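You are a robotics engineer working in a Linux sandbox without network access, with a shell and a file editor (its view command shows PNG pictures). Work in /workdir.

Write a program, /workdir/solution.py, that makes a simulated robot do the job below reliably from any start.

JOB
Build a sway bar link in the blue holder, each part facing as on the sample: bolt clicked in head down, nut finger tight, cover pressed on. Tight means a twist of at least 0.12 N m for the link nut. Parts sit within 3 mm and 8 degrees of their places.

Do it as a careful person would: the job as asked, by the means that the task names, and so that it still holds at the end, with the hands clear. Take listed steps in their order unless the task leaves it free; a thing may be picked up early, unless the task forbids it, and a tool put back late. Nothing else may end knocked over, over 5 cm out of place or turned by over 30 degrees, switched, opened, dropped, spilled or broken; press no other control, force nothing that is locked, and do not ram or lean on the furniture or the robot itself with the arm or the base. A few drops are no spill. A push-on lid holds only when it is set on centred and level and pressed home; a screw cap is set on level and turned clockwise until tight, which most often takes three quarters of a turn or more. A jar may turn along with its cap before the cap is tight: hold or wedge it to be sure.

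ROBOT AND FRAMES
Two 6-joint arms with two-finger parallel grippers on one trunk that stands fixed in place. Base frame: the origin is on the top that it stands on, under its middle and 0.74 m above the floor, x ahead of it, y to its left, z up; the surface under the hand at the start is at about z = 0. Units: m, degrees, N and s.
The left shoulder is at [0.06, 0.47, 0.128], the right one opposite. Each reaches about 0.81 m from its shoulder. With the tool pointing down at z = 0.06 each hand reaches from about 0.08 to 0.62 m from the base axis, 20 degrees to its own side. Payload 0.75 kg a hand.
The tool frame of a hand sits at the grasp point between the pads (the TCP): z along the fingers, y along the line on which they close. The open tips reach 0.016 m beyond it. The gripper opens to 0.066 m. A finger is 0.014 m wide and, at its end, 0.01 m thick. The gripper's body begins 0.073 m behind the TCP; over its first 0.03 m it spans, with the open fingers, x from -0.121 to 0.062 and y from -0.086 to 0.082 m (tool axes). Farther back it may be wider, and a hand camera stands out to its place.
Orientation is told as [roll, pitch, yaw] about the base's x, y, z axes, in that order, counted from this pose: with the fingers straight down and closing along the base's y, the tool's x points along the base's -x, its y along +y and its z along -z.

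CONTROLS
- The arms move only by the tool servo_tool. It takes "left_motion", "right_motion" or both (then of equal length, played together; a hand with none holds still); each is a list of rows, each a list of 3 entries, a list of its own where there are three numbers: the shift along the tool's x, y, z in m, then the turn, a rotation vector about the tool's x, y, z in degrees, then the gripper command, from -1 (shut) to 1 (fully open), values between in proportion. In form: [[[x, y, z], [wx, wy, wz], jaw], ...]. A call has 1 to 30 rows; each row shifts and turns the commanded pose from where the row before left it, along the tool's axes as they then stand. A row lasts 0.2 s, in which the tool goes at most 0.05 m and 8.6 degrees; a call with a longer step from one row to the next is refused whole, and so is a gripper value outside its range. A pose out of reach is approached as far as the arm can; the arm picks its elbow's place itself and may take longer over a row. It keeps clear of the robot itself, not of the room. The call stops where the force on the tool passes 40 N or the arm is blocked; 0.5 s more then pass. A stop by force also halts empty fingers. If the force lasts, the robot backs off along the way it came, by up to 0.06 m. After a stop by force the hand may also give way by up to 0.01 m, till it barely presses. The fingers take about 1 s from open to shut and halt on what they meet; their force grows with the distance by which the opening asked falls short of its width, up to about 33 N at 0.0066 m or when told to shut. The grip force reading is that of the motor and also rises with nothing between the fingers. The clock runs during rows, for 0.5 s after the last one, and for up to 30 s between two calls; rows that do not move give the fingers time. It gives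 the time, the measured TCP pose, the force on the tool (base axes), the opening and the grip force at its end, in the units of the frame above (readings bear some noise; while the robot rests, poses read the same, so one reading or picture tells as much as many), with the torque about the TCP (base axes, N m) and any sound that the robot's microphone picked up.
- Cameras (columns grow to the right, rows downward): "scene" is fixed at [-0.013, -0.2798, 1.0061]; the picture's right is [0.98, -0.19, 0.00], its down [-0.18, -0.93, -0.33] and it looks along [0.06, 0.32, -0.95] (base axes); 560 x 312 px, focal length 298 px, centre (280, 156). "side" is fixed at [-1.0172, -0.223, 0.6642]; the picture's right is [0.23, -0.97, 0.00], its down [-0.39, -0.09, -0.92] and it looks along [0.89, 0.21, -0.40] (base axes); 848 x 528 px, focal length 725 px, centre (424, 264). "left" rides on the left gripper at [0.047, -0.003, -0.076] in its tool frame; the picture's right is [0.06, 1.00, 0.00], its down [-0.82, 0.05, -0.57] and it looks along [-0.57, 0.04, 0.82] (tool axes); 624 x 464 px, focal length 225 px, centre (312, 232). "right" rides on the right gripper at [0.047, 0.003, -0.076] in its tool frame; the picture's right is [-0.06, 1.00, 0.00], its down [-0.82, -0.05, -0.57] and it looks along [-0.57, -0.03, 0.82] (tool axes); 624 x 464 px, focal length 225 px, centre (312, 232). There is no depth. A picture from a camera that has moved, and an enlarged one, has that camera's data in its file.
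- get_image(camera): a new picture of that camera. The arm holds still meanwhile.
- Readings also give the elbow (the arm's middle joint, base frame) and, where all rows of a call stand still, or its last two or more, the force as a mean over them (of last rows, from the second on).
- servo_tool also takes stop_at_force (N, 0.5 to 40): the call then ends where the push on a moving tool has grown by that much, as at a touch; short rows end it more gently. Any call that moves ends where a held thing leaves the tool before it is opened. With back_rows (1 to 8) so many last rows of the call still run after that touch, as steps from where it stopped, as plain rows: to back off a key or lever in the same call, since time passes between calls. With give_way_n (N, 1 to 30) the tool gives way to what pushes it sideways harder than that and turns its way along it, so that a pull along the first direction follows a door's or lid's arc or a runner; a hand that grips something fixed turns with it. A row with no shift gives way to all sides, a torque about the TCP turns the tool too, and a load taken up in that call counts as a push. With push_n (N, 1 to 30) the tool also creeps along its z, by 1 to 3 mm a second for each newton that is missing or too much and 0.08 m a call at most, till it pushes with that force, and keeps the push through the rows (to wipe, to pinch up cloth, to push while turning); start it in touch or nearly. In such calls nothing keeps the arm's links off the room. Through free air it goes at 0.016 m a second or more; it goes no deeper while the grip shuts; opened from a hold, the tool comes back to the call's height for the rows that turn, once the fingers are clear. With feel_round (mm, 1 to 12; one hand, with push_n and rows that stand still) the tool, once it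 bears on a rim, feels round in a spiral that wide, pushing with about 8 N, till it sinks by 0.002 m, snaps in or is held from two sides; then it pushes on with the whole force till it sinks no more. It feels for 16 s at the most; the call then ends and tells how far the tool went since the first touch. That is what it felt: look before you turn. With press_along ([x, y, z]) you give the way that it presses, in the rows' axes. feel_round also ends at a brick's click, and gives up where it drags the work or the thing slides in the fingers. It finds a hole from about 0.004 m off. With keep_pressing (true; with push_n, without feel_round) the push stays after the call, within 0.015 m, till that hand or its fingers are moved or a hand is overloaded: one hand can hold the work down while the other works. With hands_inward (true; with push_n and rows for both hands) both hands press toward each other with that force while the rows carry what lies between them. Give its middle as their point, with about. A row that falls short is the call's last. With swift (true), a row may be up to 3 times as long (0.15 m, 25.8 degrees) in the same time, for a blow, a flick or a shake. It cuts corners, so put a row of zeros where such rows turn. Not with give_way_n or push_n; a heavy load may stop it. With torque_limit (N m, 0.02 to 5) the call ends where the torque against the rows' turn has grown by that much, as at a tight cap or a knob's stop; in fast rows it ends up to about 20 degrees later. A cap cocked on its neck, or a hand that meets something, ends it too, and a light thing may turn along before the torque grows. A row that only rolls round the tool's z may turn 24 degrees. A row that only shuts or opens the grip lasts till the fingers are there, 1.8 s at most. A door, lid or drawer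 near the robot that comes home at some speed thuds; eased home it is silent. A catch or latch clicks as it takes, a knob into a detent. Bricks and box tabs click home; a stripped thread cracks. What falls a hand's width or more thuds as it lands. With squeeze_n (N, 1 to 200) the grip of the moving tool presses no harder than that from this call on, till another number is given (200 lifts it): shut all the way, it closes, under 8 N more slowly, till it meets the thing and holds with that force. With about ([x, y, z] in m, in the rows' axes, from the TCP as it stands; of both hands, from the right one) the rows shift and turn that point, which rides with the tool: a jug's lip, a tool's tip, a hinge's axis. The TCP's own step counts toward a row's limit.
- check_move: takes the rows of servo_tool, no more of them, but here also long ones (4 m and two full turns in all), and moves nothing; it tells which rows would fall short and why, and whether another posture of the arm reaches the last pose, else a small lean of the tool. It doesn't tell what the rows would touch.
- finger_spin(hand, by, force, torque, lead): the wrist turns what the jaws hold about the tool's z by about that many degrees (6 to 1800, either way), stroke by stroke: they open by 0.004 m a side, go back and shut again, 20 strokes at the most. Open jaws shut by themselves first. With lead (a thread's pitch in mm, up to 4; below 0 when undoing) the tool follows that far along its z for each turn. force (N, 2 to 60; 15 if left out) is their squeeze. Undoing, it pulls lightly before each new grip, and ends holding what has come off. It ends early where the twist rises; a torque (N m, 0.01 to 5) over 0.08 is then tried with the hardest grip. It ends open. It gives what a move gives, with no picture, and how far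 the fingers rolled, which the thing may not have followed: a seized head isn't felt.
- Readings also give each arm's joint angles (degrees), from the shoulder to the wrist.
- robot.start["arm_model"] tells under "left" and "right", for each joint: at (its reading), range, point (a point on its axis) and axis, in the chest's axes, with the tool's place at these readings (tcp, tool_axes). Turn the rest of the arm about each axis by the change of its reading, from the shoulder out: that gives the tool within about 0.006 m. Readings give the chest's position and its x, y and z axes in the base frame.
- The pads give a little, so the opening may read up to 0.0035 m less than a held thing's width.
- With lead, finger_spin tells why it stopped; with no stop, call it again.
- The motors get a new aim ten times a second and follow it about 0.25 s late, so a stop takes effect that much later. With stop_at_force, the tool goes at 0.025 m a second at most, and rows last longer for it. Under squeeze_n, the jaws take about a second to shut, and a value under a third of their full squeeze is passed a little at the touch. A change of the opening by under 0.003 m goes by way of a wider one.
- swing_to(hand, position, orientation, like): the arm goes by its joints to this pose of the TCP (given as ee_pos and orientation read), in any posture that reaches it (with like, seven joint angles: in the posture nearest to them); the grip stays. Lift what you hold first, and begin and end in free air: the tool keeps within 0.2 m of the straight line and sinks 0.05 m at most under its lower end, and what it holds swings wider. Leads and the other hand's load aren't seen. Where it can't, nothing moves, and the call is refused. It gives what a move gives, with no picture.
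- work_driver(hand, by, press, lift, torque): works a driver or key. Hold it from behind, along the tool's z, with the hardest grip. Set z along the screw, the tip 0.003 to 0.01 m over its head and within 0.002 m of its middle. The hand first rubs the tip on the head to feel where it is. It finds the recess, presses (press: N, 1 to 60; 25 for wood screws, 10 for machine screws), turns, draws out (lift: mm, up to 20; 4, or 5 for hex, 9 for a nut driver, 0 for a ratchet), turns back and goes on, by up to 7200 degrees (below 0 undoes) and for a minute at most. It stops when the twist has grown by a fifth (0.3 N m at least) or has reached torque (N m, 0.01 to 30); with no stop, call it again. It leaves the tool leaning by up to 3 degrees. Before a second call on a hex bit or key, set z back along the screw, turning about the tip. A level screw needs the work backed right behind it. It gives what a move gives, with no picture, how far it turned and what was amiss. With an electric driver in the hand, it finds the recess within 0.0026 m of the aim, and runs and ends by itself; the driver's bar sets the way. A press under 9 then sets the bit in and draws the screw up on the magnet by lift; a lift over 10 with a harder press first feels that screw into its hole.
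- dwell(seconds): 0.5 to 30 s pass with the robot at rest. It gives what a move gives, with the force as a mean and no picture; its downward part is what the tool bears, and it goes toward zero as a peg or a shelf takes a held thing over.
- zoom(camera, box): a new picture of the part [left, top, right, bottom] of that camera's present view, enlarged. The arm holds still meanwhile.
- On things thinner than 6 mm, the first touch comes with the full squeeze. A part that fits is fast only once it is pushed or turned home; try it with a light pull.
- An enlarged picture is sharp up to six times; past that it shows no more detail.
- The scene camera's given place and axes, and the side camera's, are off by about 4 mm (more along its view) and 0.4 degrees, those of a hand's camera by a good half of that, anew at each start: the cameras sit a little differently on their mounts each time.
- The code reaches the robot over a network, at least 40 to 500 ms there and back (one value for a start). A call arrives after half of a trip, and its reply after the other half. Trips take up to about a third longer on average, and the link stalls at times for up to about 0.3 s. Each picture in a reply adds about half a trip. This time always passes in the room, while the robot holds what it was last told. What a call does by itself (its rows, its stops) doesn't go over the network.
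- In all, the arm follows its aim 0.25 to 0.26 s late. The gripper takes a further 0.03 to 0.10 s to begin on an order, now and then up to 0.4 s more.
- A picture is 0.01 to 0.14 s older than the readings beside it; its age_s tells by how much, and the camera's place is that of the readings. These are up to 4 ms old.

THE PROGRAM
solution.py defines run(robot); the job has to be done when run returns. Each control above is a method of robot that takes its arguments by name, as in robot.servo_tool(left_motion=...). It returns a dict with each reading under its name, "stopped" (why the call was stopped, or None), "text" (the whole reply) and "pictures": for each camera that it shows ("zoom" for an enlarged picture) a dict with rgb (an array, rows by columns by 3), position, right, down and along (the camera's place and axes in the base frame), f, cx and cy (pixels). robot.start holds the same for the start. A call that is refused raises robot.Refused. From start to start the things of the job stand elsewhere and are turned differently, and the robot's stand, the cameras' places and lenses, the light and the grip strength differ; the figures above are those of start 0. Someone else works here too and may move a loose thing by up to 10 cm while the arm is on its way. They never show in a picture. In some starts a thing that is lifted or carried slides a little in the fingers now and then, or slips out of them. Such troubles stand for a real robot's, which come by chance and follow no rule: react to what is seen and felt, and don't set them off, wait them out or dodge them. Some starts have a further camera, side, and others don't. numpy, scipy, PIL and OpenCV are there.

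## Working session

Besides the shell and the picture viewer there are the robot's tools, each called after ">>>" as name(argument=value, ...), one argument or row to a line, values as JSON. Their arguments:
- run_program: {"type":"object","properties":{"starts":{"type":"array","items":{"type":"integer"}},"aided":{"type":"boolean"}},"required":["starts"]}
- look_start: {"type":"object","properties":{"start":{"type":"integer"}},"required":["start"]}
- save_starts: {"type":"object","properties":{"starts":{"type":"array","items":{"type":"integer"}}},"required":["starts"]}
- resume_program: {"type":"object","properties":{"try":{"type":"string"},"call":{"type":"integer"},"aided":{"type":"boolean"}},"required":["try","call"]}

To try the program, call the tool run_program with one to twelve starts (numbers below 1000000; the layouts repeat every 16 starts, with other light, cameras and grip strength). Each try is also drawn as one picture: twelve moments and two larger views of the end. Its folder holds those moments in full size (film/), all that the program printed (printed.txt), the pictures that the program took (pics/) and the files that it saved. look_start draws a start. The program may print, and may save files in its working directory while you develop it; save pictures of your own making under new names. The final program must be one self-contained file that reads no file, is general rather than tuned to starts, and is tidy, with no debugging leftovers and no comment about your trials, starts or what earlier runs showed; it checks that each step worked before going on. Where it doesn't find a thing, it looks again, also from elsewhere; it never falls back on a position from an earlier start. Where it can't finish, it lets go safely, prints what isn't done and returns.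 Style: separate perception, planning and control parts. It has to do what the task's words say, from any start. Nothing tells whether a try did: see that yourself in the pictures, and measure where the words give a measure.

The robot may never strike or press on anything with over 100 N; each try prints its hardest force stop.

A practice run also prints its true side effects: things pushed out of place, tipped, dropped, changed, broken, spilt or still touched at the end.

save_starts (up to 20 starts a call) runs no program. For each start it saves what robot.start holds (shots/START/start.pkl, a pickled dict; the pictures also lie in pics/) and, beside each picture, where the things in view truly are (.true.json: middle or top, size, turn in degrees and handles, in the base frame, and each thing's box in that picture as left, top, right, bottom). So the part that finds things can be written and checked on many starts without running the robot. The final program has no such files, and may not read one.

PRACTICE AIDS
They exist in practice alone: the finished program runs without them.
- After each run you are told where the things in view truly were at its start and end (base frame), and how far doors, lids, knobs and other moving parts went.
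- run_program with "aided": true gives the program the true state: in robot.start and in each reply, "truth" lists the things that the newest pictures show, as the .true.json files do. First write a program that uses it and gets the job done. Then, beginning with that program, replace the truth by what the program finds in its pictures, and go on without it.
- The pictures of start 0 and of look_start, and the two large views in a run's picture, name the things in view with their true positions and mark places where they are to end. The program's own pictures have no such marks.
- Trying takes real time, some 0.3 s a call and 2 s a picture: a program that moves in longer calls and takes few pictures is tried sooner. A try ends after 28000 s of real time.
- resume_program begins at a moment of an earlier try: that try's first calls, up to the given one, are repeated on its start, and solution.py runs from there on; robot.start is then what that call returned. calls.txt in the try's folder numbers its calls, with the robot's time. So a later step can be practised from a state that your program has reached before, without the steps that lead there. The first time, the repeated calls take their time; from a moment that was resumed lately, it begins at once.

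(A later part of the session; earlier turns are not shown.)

```bash
cd /workdir/src; cat h_space.py j_plan.py
```

```text
# ======================================================================
# Planning: free space, and routes through it
# ======================================================================

class Block:
    """A box, or with two half sizes (radius, half length) a cylinder, that is kept clear of by a berth."""

    def __init__(self, pose, half, berth=0.0, name=""):
        self.pose, self.half, self.berth, self.name = pose, np.array(half, float), berth, name
        self.reach = norm(self.half) + berth

    def distance(self, points):
        q = np.abs((points - self.pose.p) @ self.pose.R)
        if len(self.half) == 2:
            q = np.stack([np.hypot(q[..., 0], q[..., 1]), q[..., 2]], -1)
        q = q - self.half
        return np.linalg.norm(np.maximum(q, 0), axis=-1) + np.minimum(q.max(-1), 0) - self.berth


class Cloud:
    """Balls (x, y, z, radius) that are kept clear of like a block."""

    def __init__(self, balls, berth, name):
        self.balls, self.berth, self.name = balls, berth, name
        self.pose = Pose(None, balls[:, :3].mean(0))
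        self.reach = (np.linalg.norm(balls[:, :3] - self.pose.p, axis=1) + balls[:, 3]).max() + berth

    def distance(self, points):
        return (cdist(points, self.balls[:, :3]) - self.balls[:, 3]).min(1) - self.berth


def column(at, radius, low, high, berth=0.0, name=""):
    return Block(Pose(None, (at[0], at[1], (low + high) / 2)), (radius, (high - low) / 2), berth, name)


ROBOT_BLOCKS = [Block(Pose(rot_y(-20 * DEG), (-0.103, 0, 0.377)), (0.017, 0.3), 4 * MM, "pole"),
                column((0, 0), 0.05, 0, 0.05, 2 * MM, "pole foot"), column((0, 0), 0.042, 0, 0.085, 2 * MM, "pole mount"),
                column((0, 0), 0.03, 0, 0.112, 2 * MM, "pole socket")]
for shoulder in SHOULDER.values():
    ROBOT_BLOCKS += [column(shoulder, 0.062, 0, 0.16, 4 * MM, "turret"),
                     column(shoulder, 0.105, 0, 0.02, 0, "arm foot"),
                     Block(Pose(None, (shoulder[0] - 0.13, shoulder[1], 0.035)), (0.07, 0.05, 0.035), 4 * MM, "arm box")]
GUARDS = [Block(Pose(None, flat(shoulder) + 0.06 * UP), (0, 0), 0.11, "guard") for shoulder in SHOULDER.values()]
OUTSKIRTS = [Block(Pose(None, (x, y, 0.13)), (0.1, 0.25, 0.14), name="outskirts")
             for x, y in ((0.56, -0.2), (0.56, 0.2), (0.51, -0.67), (-0.36, -0.2), (-0.36, 0.2))]
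TABLE = Block(Pose(None, (0, 0, -0.5)), (2, 2, 0.5), name="table")


def finger_balls():
    """Balls (x, y, z, radius) that fill a shut gripper's finger on the +y side."""
    balls = []
    for h in (1, 3, 6, 10, 15, 21, 28, 36, 46, 58, 72):
        inner, outer = 0.07 * h, min(2.2 + 0.42 * h, 31)
        r = (outer - inner) / 2
        low, high = max(-3.2 - 0.4 * h, -29) + r, min(8 + 0.3 * h, 29) - r
        balls += [(x, inner + r, 16.7 - h, r) for x in np.linspace(low, high, 3)]
    return np.array(balls) * MM


FINGER_BALLS = finger_balls()
BODY_BALLS = np.array([(x, y, -86, 17) for x in (-8, 8) for y in range(-70, 71, 20)]
                      + [(51, 0, -82, 13), (34, 0, -90, 12), (-96, 0, -102, 26), (-78, 0, -115, 26), (-45, 0, -122, 22)]
                      + [(0, 0, z, 30) for z in (-125, -160, -200)]) * MM


def gripper_balls(width):
    finger = FINGER_BALLS + [0, width / 2, 0, 0]
    return np.vstack([finger, finger * [1, -1, 1, 1], BODY_BALLS])


def part_balls(kind, pose):
    """Balls that fill a part."""
    if kind is BOLT:
        balls = [(0, 0, z, 5) for z in range(-72, 80, 8)] + [(*heading(k)[:2] * 6, -78.8, 3.2) for k in np.arange(6) * 60 * DEG]
    else:
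        radius, half = kind.radius / MM, kind.half / MM
        r = min(0.6 * radius, half)
        balls = [(*heading(a)[:2] * (radius - r), z, r) for a in np.arange(8) * 45 * DEG
                 for z in np.unique(np.linspace(r - half, half - r, int(half / r) + 1))]
    return placed(np.array(balls) * MM, pose)


def placed(balls, pose):
    return np.c_[pose(balls[:, :3]), balls[:, 3]]


def arm_balls(side, q, wrist):
    elbow, share = elbow_at(side, q), np.linspace(0, 1, 8)[:, None]
    links = np.vstack([wrist + share * (elbow - wrist), elbow + 0.45 * share[1::2] * (SHOULDER[side] - elbow)])
    return np.c_[links, np.full(len(links), 0.036)]


class Space:
    """The room that one arm has, with the balls that its hand and what it holds fill."""

    def __init__(self, side, blocks, balls):
        self.side, self.blocks, self.balls = side, blocks, balls

    def gaps(self, tools, joints=None):
        """For each tool pose the least distance to a block."""
        balls = np.array([placed(self.balls, tool) for tool in tools])
        if joints is not None:
            arms = [arm_balls(self.side, q, tool.p - HAND_LENGTH * tool.axis) for q, tool in zip(joints, tools)]
            balls = np.concatenate([balls, arms], 1)
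        centres, radii = balls[..., :3], balls[..., 3]
        least = np.full(len(tools), 0.05)
        for block in self.blocks:
            near = np.linalg.norm(centres - block.pose.p, axis=-1) < block.reach + radii + 0.05
            if near.any():
                np.minimum.at(least, near.nonzero()[0], block.distance(centres[near]) - radii[near])
        return least

    def gap(self, tools):
        """The least distance along some tool poses; below zero where the arm cannot take one of them."""
        joints = [self.reach(tool) for tool in tools]
        return -1.0 if any(q is None for q in joints) else float(self.gaps(tools, joints).min())

    def reach(self, tool):
        q = joints_for(self.side, tool)
        usable = q is not None and (q > SAFE_LOW).all() and (q < SAFE_HIGH).all()
        return q if usable else None

    def passable(self, a, b, wanted):
        steps = int(stride(a, b) / (8 * MM)) + 2
        joints = np.linspace(a, b, steps)
        return all((self.gaps([tool_at(self.side, q) for q in part], part) >= wanted(part)).all()
                   for part in (joints[::5], joints))

    def route(self, start, goal, berth=20 * MM):
        """Joint waypoints from start to goal that keep the berth, but for as near as the two ends lie."""
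        ends = np.array([start, goal])
        end_gaps = self.gaps([tool_at(self.side, q) for q in ends], ends)

        def wanted(joints):
            away = np.array([stride(joints, end) for end in ends])
            return np.minimum(berth, (end_gaps[:, None] - 1.5 * MM + 0.1 * away).min(0))

        def free(a, b):
            return self.passable(a, b, wanted)

        if free(start, goal):
            return [start, goal]
        path = self.grow_trees(start, goal, free)
        return path and shortened(path, free)

    def grow_trees(self, start, goal, free):
        chance = np.random.default_rng(0)
        trees = [[[start]], [[goal]]]
        for turn in range(500):
            mine, other = trees[turn % 2], trees[1 - turn % 2]
            aim = self.sample(chance, start, goal, min(1.0, 0.3 + turn / 80))
            if aim is None:
                continue
            branch = min(mine, key=lambda path: stride(path[-1], aim))
            share = min(1.0, chance.choice([0.04, 0.1, 0.3]) / max(stride(branch[-1], aim), 1e-9))
            aim = branch[-1] + share * (aim - branch[-1])
            if free(branch[-1], aim):
                mine.append(branch + [aim])
                for far in sorted(other, key=lambda path: stride(path[-1], aim))[:2]:
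                    if free(aim, far[-1]):
                        path = mine[-1] + far[::-1]
                        return path[::-1] if turn % 2 else path
        return None

    def sample(self, chance, start, goal, width):
        """A posture with the tool over the work area, somewhere about the way from start to goal."""
        tool = tool_at(self.side, start + chance.uniform(-0.1, 1.1) * (goal - start))
        point = np.clip(tool.p + width * chance.normal(size=3) * [0.12, 0.12, 0.05] + 0.05 * UP,
                        (-0.15, -0.45, 0.06), (0.36, 0.45, 0.33))
        upright = turn_onto(tool.axis, unit(tool.axis - chance.uniform(0, 2) * UP)) @ tool.R
        return self.reach(Pose(rot_z(width * chance.normal() * 60 * DEG) @ upright, point))


SAFE_LOW = np.maximum(JOINT_LOW + 7 * DEG, np.array([-180, -180, 24, -100, 15, -180]) * DEG)
SAFE_HIGH = JOINT_HIGH - np.array([7, 5, 5, 75, 5, 7]) * DEG
LEVERS = np.array([0.45, 0.45, 0.35, 0.2, 0.2, 0.12])


def stride(a, b):
    """About how far (m) the hand's parts move between two postures."""
    return np.linalg.norm((a - b) * LEVERS, axis=-1)


def shortened(path, free):
    for _ in range(2):
        dense = [path[0]] + [a + share * (b - a) for a, b in zip(path, path[1:]) for share in (0.33, 0.67, 1)]
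        path, k = [dense[0]], 0
        while k < len(dense) - 1:
            k = next((j for j in range(len(dense) - 1, k + 1, -1) if free(dense[k], dense[j])), k + 1)
            path.append(dense[k])
        path.reverse()
    return path


# ======================================================================
# Planning: the steps of the job
# ======================================================================

BOLT_TOP = 0.186


class Step:
    """A part's place on the link: the way that its axis faces and the height (mm) of its middle. Its mouth, so far
    up from its middle, meets what it goes into or onto at the height of the entry."""

    def __init__(self, kind, facing, height, entry=BOLT_TOP / MM, mouth=None):
        self.kind, self.facing, self.height, self.entry = kind, facing, height * MM, entry * MM
        self.mouth = -kind.half if mouth is None else mouth * MM

    def ups(self, pose):
        """The ends of a part at a pose that may point up on the link."""
        return [pose.axis, -pose.axis] if self.kind.two_ended else [self.facing * pose.axis]

    def up_in_hand(self, pose):
        return min(self.ups(pose), key=lambda up: up[2])

    def tilt(self, pose):
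        return min(angle_between(up, UP) for up in self.ups(pose))

    def seat(self, holder):
        return Pose(holder.R @ (FLIPPED if self.facing < 0 else rot_z(30 * DEG)), holder.p + self.height * UP)


STEPS = [Step(BOLT, 1, 104, entry=29),
         Step(WASHER, 1, 32.6), Step(BUSHING, 1, 41.2), Step(BUSHING, -1, 61.4), Step(WASHER, -1, 70, mouth=1.5),
         Step(SPACER, 1, 101),
         Step(WASHER, 1, 132), Step(BUSHING, 1, 140.7), Step(BUSHING, -1, 161), Step(WASHER, -1, 169.7, mouth=1.5),
         Step(NUT, 1, 177.3), Step(COVER, 1, 181.7, entry=181.3)]


# ======================================================================
# Planning: where the hands go
# ======================================================================

PARKED = {side: Pose(grip_axes(0), (0.27, SHOULDER[side][1], 0.28)) for side in SIDES}
YAWS = np.arange(-180, 180, 10) * DEG
HOVER = 45 * MM
PAD_X = 2 * MM
FLOORS = {"table", *FIXTURES}
HOLDS = {WASHER: (0, 6), BUSHING: (0, 7), SPACER: (-8, 8), BOLT: (70, 8), NUT: (0, 2.5), COVER: (0, 4)}
LEANS = [np.array(group) * DEG for group in ((10,), (0, 20, -15, 30, -30), (40, -40, 50, -50, 60, -60))]
TABLE_PITCHES = np.array([-35, 55]) * DEG


class Stuck(Exception):
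    """A step of the job cannot be done as things stand."""


def other_side(side):
    return SIDES[side == "left"]


def waist_toward(side, point):
    way = point - SHOULDER[side]
    return float(np.arctan2(way[1], way[0]))


def strain(q):
    """How awkward a posture is: with the wrist wound up or straight, or the arm stretched."""
    return (q[5] / 2.2) ** 2 + q[3] ** 2 + 0.3 / q[4] + 0.15 / (q[2] - 18 * DEG)


def lowest(balls):
    return float((balls[:, 2] - balls[:, 3]).min())


class Grasp:
    """How a hand takes a part: the fingertips reach by bite past a point that lies so far up the part's axis."""

    def __init__(self, side, part, up, R, clearance):
        self.side, self.part, self.up, self.R, self.clearance = side, part, up, R, clearance
        self.along, self.bite = (x * MM for x in HOLDS[part.kind])
        self.cost = np.inf

    @property
    def pinch(self):
        return np.array([0 if self.part.kind is NUT else PAD_X, 0, TIP_Z - self.bite])

    @property
    def tool(self):
        return Pose(self.R, self.part.pose.p + self.along * self.up - self.R @ self.pinch)

    @property
    def load(self):
        return Part(self.part.kind, self.tool.inv * self.part.pose, 0.0)

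    @property
    def opening(self):
        return self.part.kind.width + 2 * self.clearance

    def backed(self, distance):
        return self.tool.moved(-distance * self.R[:, 2])

    def clear_floor(self, floor):
        tips = self.tool([(x, y * self.opening / 2, TIP_Z) for x in (-3.5 * MM, 8 * MM) for y in (-1, 1)])
        self.bite -= max(0.0, floor + 1.8 * MM - tips[:, 2].min()) / max(-self.R[2, 2], 0.3)

    def rate(self, space):
        """If the way in is free, set a cost that grows as room gets scarce and the posture awkward."""
        if self.bite > 1.4 * MM and space.gap([self.backed(d) for d in (0, 8 * MM, 20 * MM, HOVER)]) > 0:
            tall = Space(space.side, [b for b in space.blocks if b.name not in FLOORS], space.balls)
            room = min(tall.gap([self.backed(d) for d in (0, 12 * MM)]), 14 * MM) + 0.8 * self.clearance
            self.cost = (20 * MM - room) / (5 * MM) + strain(space.reach(self.tool)) + 6 * abs(self.R[2, 1])


class Offer:
    """How a hand presents its load for a step: upright, with the tool turned by about yaw and the mouth at a place."""

    def __init__(self, load, step, holder, yaw):
        self.load, self.step, self.seat, self.yaw = load, step, step.seat(holder), yaw
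        self.place, self.cost = holder.p + step.entry * UP, np.inf

    @property
    def mouth(self):
        return self.load.pose.p + self.step.mouth * self.step.up_in_hand(self.load.pose)

    def tool(self, height=0.0):
        R = grip_axes(self.yaw)
        R = turn_onto(R @ self.step.up_in_hand(self.load.pose), UP) @ R
        if self.step.kind is BOLT:
            R = rot_z(wrap(self.seat.yaw - Pose(R @ self.load.pose.R).yaw, 60 * DEG)) @ R
        return Pose(R, self.place + height * UP - R @ self.mouth)


class Planner:
    def __init__(self, scene, hands):
        self.scene, self.hands = scene, hands

    def balls(self, width, load=None):
        return np.vstack([gripper_balls(width)] + ([load.balls] if load else []))

    def space(self, side, width=None, load=None, but=(), alone=True):
        """The room of an arm whose fingers are so far apart and hold the load; alone, as if the other were parked."""
        far = self.hands[other_side(side)]
        q = joints_for(far.side, PARKED[far.side]) if alone else far.true_joints
        tool = tool_at(far.side, q)
        arm = [Cloud(placed(self.balls(far.width, far.load), tool), 5 * MM, "other hand"),
               Cloud(arm_balls(far.side, q, tool.p - HAND_LENGTH * tool.axis), 10 * MM, "other arm")]
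        width = self.hands[side].width if width is None else width
        return Space(side, self.scene.blocks(but) + arm + GUARDS, self.balls(width, load))

    def route(self, hand, goal, berth=20 * MM, but=()):
        space = self.space(hand.side, max(hand.width, hand.opening), hand.load, but, alone=False)
        target = space.reach(goal)
        path = None if target is None else space.route(hand.true_joints, target, berth)
        if path is None:
            raise Stuck(f"the {hand.side} arm finds no free way")
        return path

    def lookout(self, side, point, turn, pitch, distance, berth):
        """A pose from which the hand's camera sees a point, turned about so far from the arm's own way."""
        space, poses = self.space(side, FULL_WIDTH), []
        for change in np.array([0, 15, -15, 30, -30, 50, -50, 70, -70]) * DEG:
            R = grip_axes(waist_toward(side, point) + turn + change, pitch)
            for back, more in ((0.03, 0), (0.0, 0), (0.06, 0), (0.03, 0.04), (0.03, -0.03), (0.1, 0), (0.0, 0.08)):
                poses.append(Pose(R, point - back * unit(flat(point - SHOULDER[side])) - R[:, 2] * (distance + more)))
        return next((pose for pose in poses if space.gap([pose]) > berth), None)

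    def choose(self, step):
        """The waiting part that is best turned for a step."""
        def cost(part):
            tilt = step.tilt(part.pose)
            return tilt + 0.4 * part.misses + (0.3 * np.sign(tilt - 1) if part.peg else 0)
        return min(self.scene.waiting(step.kind), key=cost, default=None)

    def grasps(self, side, part, up, leans):
        """The free ways to grasp a part; up is the end of its axis that the tool comes from, but for the lean."""
        kind, found = part.kind, []
        level, turns = rot_z(np.arctan2(up[1], up[0])) @ rot_y(angle_between(up, UP)), YAWS
        if kind is NUT:
            level, turns = turn_onto(part.pose.axis, up) @ part.pose.R, np.arange(-150, 180, 60) * DEG
        floor = self.scene.floor(part.pose.p)
        floor += np.clip(lowest(part.balls) - floor, 0, 2 * MM)
        for clearance in (7 * MM, 4 * MM):
            space = self.space(side, kind.width + 2 * clearance, but=[part])
            space.blocks = [b for b in space.blocks if norm(b.pose.p - part.pose.p) < b.reach + 0.5]
            for R in (level @ grip_axes(turn, lean) for lean in leans for turn in turns):
                if R[2, 2] < -0.45 and abs(R[2, 1]) < 0.45:
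                    found.append(Grasp(side, part, up, R, clearance))
                    found[-1].clear_floor(floor)
                    found[-1].rate(space)
        return sorted((grasp for grasp in found if grasp.cost < np.inf), key=lambda grasp: grasp.cost)

    def offer(self, side, load, step):
        """The easiest way for an arm to present a load, if there is one."""
        space = self.space(side, load.kind.width + 10 * MM)
        offers = [Offer(load, step, self.scene.fixture("holder"), yaw) for yaw in YAWS]
        for offer in offers:
            gap = space.gap([offer.tool(height) for height in (-8 * MM, 0, 10 * MM)])
            if gap > 0:
                offer.cost = strain(space.reach(offer.tool(5 * MM))) + max(0.0, 1 - gap / 0.02)
        best = min(offers, key=lambda offer: offer.cost)
        return best if best.cost < np.inf else None

    def direct_grasp(self, part, step):
        """The best grasp with which a part can be mounted without being set down again."""
        rated = []
        for leans in [(0,)] if part.kind is NUT else LEANS:
            for side, up, lean in product(SIDES, step.ups(part.pose), leans):
                for grasp in self.grasps(side, part, up, [lean])[:1]:
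                    offer = self.offer(side, grasp.load, step)
                    if offer:
                        rated.append((grasp.cost + offer.cost + abs(lean - 10 * DEG) + self.idle(side), grasp))
            if rated and min(cost for cost, _ in rated) < 4:
                break
        return min(rated, key=lambda pair: pair[0])[1] if rated else None

    def idle(self, side):
        return 0.3 * (norm(self.hands[side].pose.p - PARKED[side].p) < 0.05)

    def turning_grasp(self, part, step):
        """The best grasp for setting a part down again, turned as far as can be toward the step's facing."""
        def cost(grasp):
            up = step.up_in_hand(grasp.load.pose)
            left = min(angle_between(grip_axes(0, pitch) @ up, UP) for pitch in np.linspace(*TABLE_PITCHES, 19))
            return grasp.cost + left / (4 * DEG)
        leans = np.array([0, 15, -15, 25, -25, 35, -35, 45, -45, 55, -55, 75, -75, 90, -90]) * DEG
        return min((grasp for side in SIDES for up in (part.pose.axis, -part.pose.axis) if up[2] > -0.5
                    for grasp in self.grasps(side, part, up, leans)), key=cost, default=None)

    def free_spots(self):
        """Places on the table with much room around them, the roomiest first."""
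        spots = np.array([(x, y, 0.02) for x in np.arange(-0.04, 0.33, 0.02) for y in np.arange(-0.34, 0.35, 0.02)])
        room = np.min([block.distance(spots) for block in self.scene.blocks()[1:]], axis=0)
        chosen = []
        for k in np.argsort(-np.minimum(room, 0.09) + 0.03 * np.linalg.norm(spots - (0.18, 0, 0), axis=1)):
            if room[k] > 0.035 and self.scene.on_table(spots[k], 0.06) and all(norm(spots[k] - s) > 0.05 for s in chosen):
                chosen.append(spots[k])
        return [flat(spot) for spot in chosen]

    def settings(self, hand, step):
        """Tool poses that set the load down on a free spot, those that leave it best turned for the step first."""
        load, space = hand.load, self.space(hand.side, hand.width + 12 * MM)
        up, spots = step.up_in_hand(load.pose), self.free_spots()
        for pitch in sorted(np.arange(-50, 81, 5) * DEG, key=lambda a: angle_between(grip_axes(0, a) @ up, UP)):
            tilted = Pose(grip_axes(0, pitch))
            rest = 1 * MM - lowest(placed(load.balls, tilted))
            height = max(rest, 3 * MM - lowest(placed(space.balls, tilted)))
            for spot in spots if height - rest < (30 if load.kind is WASHER else 4) * MM else []:
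                tools = [Pose(R, spot + height * UP - flat(R @ load.pose.p)) for R in (grip_axes(a, pitch) for a in YAWS[::2])]
                tools = [tool for tool in tools if space.gap([tool, tool.moved(0.04 * UP)]) > 2 * MM]
                yield from sorted(tools, key=lambda tool: strain(space.reach(tool)))[:6:2]

    def setting(self, hand, step):
        """A pose for setting the load down, if possible one from which it can be mounted with the next grasp."""
        tools = list(islice(self.settings(hand, step), 8))
        for tool in tools:
            if self.direct_grasp(Part(hand.load.kind, tool * hand.load.pose, 0.0), step):
                return tool
        if not tools:
            raise Stuck(f"there is no room to set the {hand.load.kind.name} down")
        return tools[0]

    def tip_lookout(self, hand, offer, lens):
        """A pose close to an offer's from which the camera sees the bolt's tip past the load."""
        space, wrist = self.space(hand.side, load=hand.load), Pose(None, (0, 0, -HAND_LENGTH))
        end = Pose(None, flat(offer.place) + (BOLT_TOP - BOLT_END.high[2]) * UP)
        hiders, rated = [hidden_by(hand.load.kind.shape, hand.pose * hand.load.pose)], []
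        clear = BOLT_TOP - offer.step.entry + offer.step.mouth + offer.step.kind.half
        for height, swing in product(np.array([7, 14, 24, 36]) * MM, np.array([0, 3, 5, 7, 9, 12, -5]) * DEG):
            tool = offer.tool(clear + height) * wrist * Pose(rot_y(-swing)) * wrist.inv
            if space.gap([tool.toward(offer.tool(clear + 7 * MM), share) for share in (0, 0.3, 0.6)]) > 4 * MM:
                pose = hand.pose * tool.inv * end
                seen = len(visible_edges(lens, BOLT_END, pose, hiders)[0])
                whole = len(BOLT_END.edges(pose.inv(lens.pose.p), BOLT_END.size / 25)[0])
                rated.append((min(seen / whole, 0.95) - norm(tool.p - offer.tool().p) / 0.1, tool))
        if not rated:
            raise Stuck("the hand's camera cannot be brought to see the bolt's tip")
        return max(rated, key=lambda pair: pair[0])[1]

    def deepest(self, hand, offer):
        """How far below the entry the hand can follow its load down the bolt."""
        space = self.space(hand.side, hand.width)
        wide = self.space(hand.side, hand.width + 12 * MM)
        full = offer.step.entry - offer.step.height - offer.step.mouth - 5 * MM
        depth = min(8 * MM, full)
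        while depth < full and min(s.gap([offer.tool(-depth - 7 * MM)]) for s in (space, wide)) > 1 * MM:
            depth += 3 * MM
        return depth
```

```bash
cd /workdir/src; cat k_hand.py l_rig.py
```

```text
# ======================================================================
# Control: one arm
# ======================================================================

SHOULDER_ONLY = np.eye(6)[1]


class Link:
    """Passes calls on to the robot, and keeps what its microphone picks up."""

    def __init__(self, robot):
        self.robot, self.start, self.sounds = robot, robot.start, []

    def __call__(self, control, **arguments):
        try:
            reply = getattr(self.robot, control)(**arguments)
        except self.robot.Refused as refusal:
            raise Stuck(f"{control} was refused: {refusal}") from None
        for line in reply["text"].splitlines():
            if line.startswith("heard:"):
                self.sounds += re.findall(r"[a-z]+", line[6:])
                note('HEARD', line)
        return reply


class Hand:
    """Moves one arm by true poses, allowing for the lag that weight and friction leave in its joints."""

    def __init__(self, link, side, calibration):
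        self.link, self.side, self.calibration = link, side, calibration
        self.jaw, self.load, self.drift, self.adrift = 1.0, None, np.zeros(6), False
        self.read(link.start)
        self.aim = self.q + self.lag(self.q, 0)

    def read(self, reply):
        self.q = self.calibration.joints(reply, self.side)
        self.width = float(reply[self.side + "_width"])
        self.posture = [float(angle) for angle in reply[self.side + "_joint angles"]]
        self.force = np.array(reply[self.side + "_force"], float)  #D
        return reply

    @property
    def pose(self):
        return self.calibration.tool(self.side, self.q)

    @property
    def true_joints(self):
        return self.q + self.calibration.slip(self.side)

    @property
    def opening(self):
        return (self.jaw + 1) / 2 * FULL_WIDTH

    def read_joints(self, pose):
        q = joints_for(self.side, pose)
        if q is None:
            raise Stuck(f"a pose lies beyond the {self.side} arm's reach")
        return q - self.calibration.slip(self.side)

    @staticmethod
    def play(q):
        """Half the range of commands over which friction holds each joint."""
        return np.array([0.12, 0.8 + 0.6 * np.sin(q[1] + UPPER_ARM_BEND), 0.25, 0.15, 0.2, 0.15]) * DEG

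    def lag(self, q, way):
        """Command less reading at which each joint slips forward (way 1), slips back (-1) or holds best (0)."""
        play = self.play(q)
        return self.drift + way * play - np.array([0, play[1] + 0.15 * DEG, 0.3 * DEG, 0, 0, 0])

    def holding(self):
        """The ways that keep each joint safely at rest for the least change of its command."""
        play = self.play(self.q)
        safe = np.maximum(1 - 0.7 * DEG / play, 0)
        return np.clip((self.aim - self.q - self.lag(self.q, 0)) / play, -safe, safe)

    def learn_drift(self, before, way):
        """After a move in free air, correct the lag by where the joints came to rest."""
        play, strain = self.play(self.q), self.aim - self.q - self.lag(self.q, 0)
        slipped = ((self.q - before) * way > 0.06 * DEG) & (np.abs(way) == 1)
        surplus = strain - np.where(slipped, way * play, np.clip(strain, -play, play))
        self.drift = np.clip(self.drift + 0.4 * surplus, -1.5 * DEG, 1.5 * DEG)

    def send(self, rows, **options):
        return self.read(self.link("servo_tool", **{self.side + "_motion": rows}, **options))

    def drive(self, aims, step=0.04, rest=0, **options):
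        """Take the commanded joints through the aims, then stand still for so many rows."""
        joints = [self.aim]
        for aim in aims:
            last = joints[-1]
            move = tool_at(self.side, aim).minus(tool_at(self.side, last))
            count = max(stride(last, aim) / step, norm(move[:3]) / step, norm(move[3:]) / (7 * DEG),
                        np.abs(aim - last).max() / (7 * DEG))
            joints += list(np.linspace(last, aim, int(count) + 2)[1:])
        joints += [joints[-1]] * rest
        while len(joints) > 1:
            poses = [tool_at(self.side, q) for q in joints[:31]]
            moves = [a.inv * b for a, b in zip(poses, poses[1:])]
            reply = self.send([[m.p.tolist(), (rotvec(m.R) / DEG).tolist(), self.jaw] for m in moves], **options)
            if reply["stopped"] or "out of reach" in reply["text"]:
                note('STOPPED', reply['text'][:400])
                self.aim, self.adrift = self.q + self.lag(self.q, 0), True
                raise Stuck(f"the {self.side} arm was stopped: {reply['stopped'] or 'out of reach'}")
            joints = joints[len(moves):]
            self.aim = joints[0]

    def anchor(self):
        """In free air, set the commanded pose to a known one."""
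        self.drift, self.adrift = np.zeros(6), False
        self.aim = self.q + self.lag(self.q, 0)
        pose = tool_at(self.side, self.aim).moved(-self.calibration.footing[self.side])
        angles = Rotation.from_matrix(pose.R @ DOWN).as_euler("xyz", degrees=True)
        self.read(self.link("swing_to", hand=self.side, position=pose.p.tolist(), orientation=angles.tolist(),
                            like=self.posture))

    def through(self, joints, step, free=True):
        """Go through postures as they are read, each joint led by the lag that its way of turning calls for."""
        aims, way = [], None
        for a, b in zip(joints, joints[1:]):
            last, way = way, np.clip((b - a) * LEVERS / (0.1 * stride(a, b) + 1e-9), -1, 1)
            if last is None or np.abs(way - last).max() > 0.7:
                aims.append(a + self.lag(a, way))
            aims.append(b + self.lag(b, way))
        self.drive(aims, step)
        if free:
            self.learn_drift(joints[-2], way)

    def follow(self, path):
        """Go along true joint waypoints."""
        self.through([q - self.calibration.slip(self.side) for q in path], 0.04)

    def slide(self, goal, step=0.01, free=True):
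        """Go straight to a pose."""
        start = self.pose
        shares = np.linspace(0, 1, int(norm(goal.p - start.p) / 0.015) + 2)
        self.through([self.read_joints(start.toward(goal, share)) for share in shares], step, free)

    def open(self, width, rest=3, **options):
        self.set_opening(width)
        self.drive([], rest=rest, **options)

    def set_opening(self, width):
        """Have the fingers go to a width during the next move."""
        self.jaw = float(np.clip(2 * width / FULL_WIDTH - 1, -1, 1))

    def nudge(self, turn, rest=0):
        """Slowly turn some joints and hold the others; returns the way that each was led."""
        way = np.where(turn != 0, np.sign(turn), self.holding())
        self.drive([self.q + turn + self.lag(self.q, way)], 0.004, rest)
        return way

    def relax(self):
        """Command what keeps every joint where it is."""
        self.nudge(np.zeros(6))

    def raised(self, goal, height, point=(0, 0, 0)):
        """The pose from which the shoulder alone lowers a point of the tool by a height into the goal."""
        q = self.read_joints(goal) + self.calibration.slip(self.side)
        return tool_at(self.side, q + SHOULDER_ONLY * height / joint_slope(self.side, q, point)[2, 1])

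    def sink(self, depth, point=(0, 0, 0)):
        """Lower a point of the tool by the shoulder alone; what stops it is pressed by about 1 N for each mm left."""
        self.nudge(-SHOULDER_ONLY * depth / joint_slope(self.side, self.true_joints, point)[2, 1], rest=1)

    def settle(self, goal, point=(0, 0, 0), within=0.5 * MM, slack=2 * MM, tries=14):
        """Nudge single joints until a point of the tool is at its place in the goal, or within slack of it on the
        shoulder's arc. Returns how many nudges that took."""
        target = self.read_joints(goal)
        for attempt in range(tries):
            miss, ease = goal(point) - self.pose(point), 1 + attempt / tries
            if norm(miss) > 20 * MM:
                raise Stuck(f"the {self.side} hand does not get where it should")
            slope = joint_slope(self.side, self.true_joints, point)
            turn = np.zeros(6)
            turn[[1, 3, 4]] = np.linalg.solve(slope[:, [1, 3, 4]], miss)
            lean = angle_between(tool_at(self.side, self.true_joints + turn).axis, goal.axis)
            aside = norm(slope[:2, 3:5] @ turn[3:5])
            spin = (goal.minus(self.pose)[3:]) @ goal.axis
            if aside < within * ease and abs(miss[2]) < slack * ease and lean < 1.5 * DEG * ease and abs(spin) < 2 * DEG:
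                note('settled', attempt, miss * 1000, round(aside * 1000, 2), goal.minus(self.pose)[3:] / DEG)
                return attempt
            if lean > 1.3 * DEG * ease:
                turn = target - self.q
            turn[5] = spin * (abs(spin) > 1.2 * DEG)
            worth = np.abs(turn) * np.r_[np.linalg.norm(slope, axis=0)[:5], 1]
            turn *= worth > np.array([within, 0.7 * slack, within, 0.5 * within, 0.5 * within, 0])
            before = self.q
            self.learn_drift(before, self.nudge(turn))
            note('   nudge', miss * 1000, turn / DEG, (self.q - before) / DEG, self.drift / DEG)
        note('UNSETTLED', (goal(point) - self.pose(point)) * 1000, goal.minus(self.pose)[3:] / DEG)
        return tries

    def rise(self, height):
        """Go straight up, from wherever the arm may be in touch."""
        self.slide(self.pose.moved(height * UP), free=False)
        if self.adrift:
            self.anchor()

    def spin(self, degrees, **options):
        """Turn what lies between the fingers, stroke by stroke; returns what the robot tells of it."""
        reply = self.read(self.link("finger_spin", hand=self.side, by=degrees, **options))
        self.set_opening(self.width)
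        self.aim, self.adrift = self.q + self.lag(self.q, 0), True
        return reply


# ======================================================================
# Control: moving about and looking
# ======================================================================

WORK_AREA = np.array([(x, y, z) for x in (-0.15, 0.40) for y in (-0.42, 0.42) for z in (0, 0.05)])
SEARCH_PLACES = [(0.2, -0.1), (0.2, -0.3), (0.0, -0.22), (0.2, 0.1), (0.2, 0.3), (0.0, 0.22)]
CALIBRATION_LOOKS = [(None, 0, 0, 0.28), (None, 80, 0, 0.23), (None, -80, 0, 0.23), (None, 0, -20, 0.24),
                     (None, 0, 35, 0.22), ("holder", -50, 0, 0.2), ("holder", 60, 0, 0.12)]


class Rig:
    """The robot with what it knows: it moves its hands clear of things, and looks."""

    def __init__(self, robot):
        self.link = Link(robot)
        self.calibration = Calibration(robot.start)
        self.hands = {side: Hand(self.link, side, self.calibration) for side in SIDES}
        self.eyes = Eyes(self.link, self.calibration, self.hands)
        self.scene = Scene(self.calibration)
        self.planner = Planner(self.scene, self.hands)

    def travel(self, hand, goal, berth=20 * MM, but=()):
        self.park(self.hands[other_side(hand.side)])
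        hand.follow(self.planner.route(hand, goal, berth, but))

    def park(self, hand):
        if norm(hand.pose.p - PARKED[hand.side].p) > 0.05:
            hand.follow(self.planner.route(hand, PARKED[hand.side]))
            hand.anchor()

    def draw_back(self):
        """Take both hands up and out of the scene camera's view, before anything is known of the table."""
        for side, hand in self.hands.items():
            tucked = joints_for(side, Pose(grip_axes(hand.q[0]), flat(SHOULDER[side]) + 0.33 * heading(hand.q[0]) + 0.3 * UP))
            hand.follow([hand.true_joints, tucked, joints_for(side, PARKED[side])])
            hand.anchor()

    def hiders(self, hand=None, but=()):
        """Tests for what the parts and the hand's load hide."""
        things = [(part.kind.shape, part.pose) for part in self.scene.stack + self.scene.parts if part not in but]
        if hand and hand.load and hand.load not in but:
            things.append((hand.load.kind.shape, hand.pose * hand.load.pose))
        return [hidden_by(*thing) for thing in things]

    def look_at(self, point, pitch, distance, turn=0.0):
        """Bring a hand's camera to see a point from close by, and return that hand."""
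        def cost(side):
            return norm(flat(point - SHOULDER[side])) + 0.3 * self.planner.idle(side) + bool(self.hands[side].load)
        for side in sorted(SIDES, key=cost):
            pose = self.planner.lookout(side, point, turn, pitch, distance, 15 * MM)
            if pose:
                hand = self.hands[side]
                if not hand.load:
                    hand.set_opening(FULL_WIDTH)
                self.travel(hand, pose, 15 * MM)
                return hand
        raise Stuck("neither hand's camera can be brought to the place")

    def sight_fingertips(self, hand):
        """Learn how the camera sits on the hand."""
        shape = fingertips(FULL_WIDTH)
        view = self.eyes.at(hand.side, corners(shape, hand.pose), 12 * MM)
        view.blind[:] = False
        tool = self.calibration.tool(hand.side, view.q)
        fit = locate(view, shape, tool, spread(8 * MM, 0.05 * DEG, 0.5 * DEG, view.pose.axis), 8 * MM,
                     shakes=depth_shakes(view, tool, 0.015))
        note('tips', hand.side, round(fit.score, 2))
        return fit.score > 0.4 and self.calibration.learn(view, fit)

    def sight_fixture(self, hand, name):
        """Learn from a fixture where the hand truly is."""
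        shape, pose = FIXTURES[name], self.scene.fixture(name)
        doubt = self.calibration.doubt(self.eyes.lens(hand.side), name)
        view = self.eyes.at(hand.side, corners(shape, pose), 2.5 * doubt + 4 * MM)
        view.blind |= silhouette(view, POLE, Pose())
        hiders = self.hiders(hand) if doubt < 3 * MM else ()
        shakes = depth_shakes(view, pose) + (turn_shakes(2.5 * DEG) + depth_shakes(view, pose) if doubt > 3 * MM else [])
        fit = locate(view, shape, pose, spread(30 * MM, 5 * DEG), 3 * doubt + 3 * MM, hiders, shakes=shakes)
        taken = fit.score > 0.35 and self.calibration.learn(view, fit, name)
        note('fixture', hand.side, name, 'doubt %.1f score %.2f' % (doubt / MM, fit.score), taken, self.calibration.last[0], self.calibration.last[1] * np.repeat([1000, 1 / DEG], 3))
        return taken

    def calibrate(self, hand):
        side = hand.side
        self.sight_fingertips(hand)
        board = min(self.scene.fixtures - {"holder"}, key=lambda name: norm(self.scene.fixture(name).p - SHOULDER[side]))
        for k, (name, turn, pitch, distance) in enumerate(CALIBRATION_LOOKS):
            name, berth = name or board, (25 if k == 0 else 20) * MM
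            pose = self.planner.lookout(side, self.scene.fixture(name).p, turn * DEG, pitch * DEG, distance, berth)
            if pose:
                self.travel(hand, pose, berth)
                self.sight_fixture(hand, name)
                if k == 2:
                    self.sight_fingertips(hand)

    def overview(self):
        for hand in self.hands.values():
            self.park(hand)
        return self.eyes.mosaic("scene", WORK_AREA, 0.75 * MM)

    def get_bearings(self):
        """Find the fixtures, learn from them where the hands truly are, and find the parts."""
        self.draw_back()
        view = self.overview()
        self.scene.note_fixtures(view)
        self.scene.note_surroundings(view)
        self.scene.expect_pegged_parts()
        for hand in self.hands.values():
            self.calibrate(hand)
        self.scene.expect_pegged_parts()
        self.scene.note_parts(self.calibration.adopt(view))
        self.search()

    def search(self):
        """Look with the hands' cameras for the parts that are still missing."""
        for x, y in SEARCH_PLACES:
            kinds = [kind for kind in KINDS if self.scene.lacks(kind)]
            if kinds:
                note('search', [k.name for k in kinds], x, y)
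                hand = self.look_at(np.array([x, y, 0]), -10 * DEG, 0.2)
                around = [(x + dx, y + dy, 0) for dx in (-0.15, 0.15) for dy in (-0.15, 0.15)]
                self.scene.note_parts(self.eyes.mosaic(hand.side, np.array(around), 0.65 * MM), kinds)

    def survey(self):
        self.scene.note_parts(self.overview())
        self.search()
```

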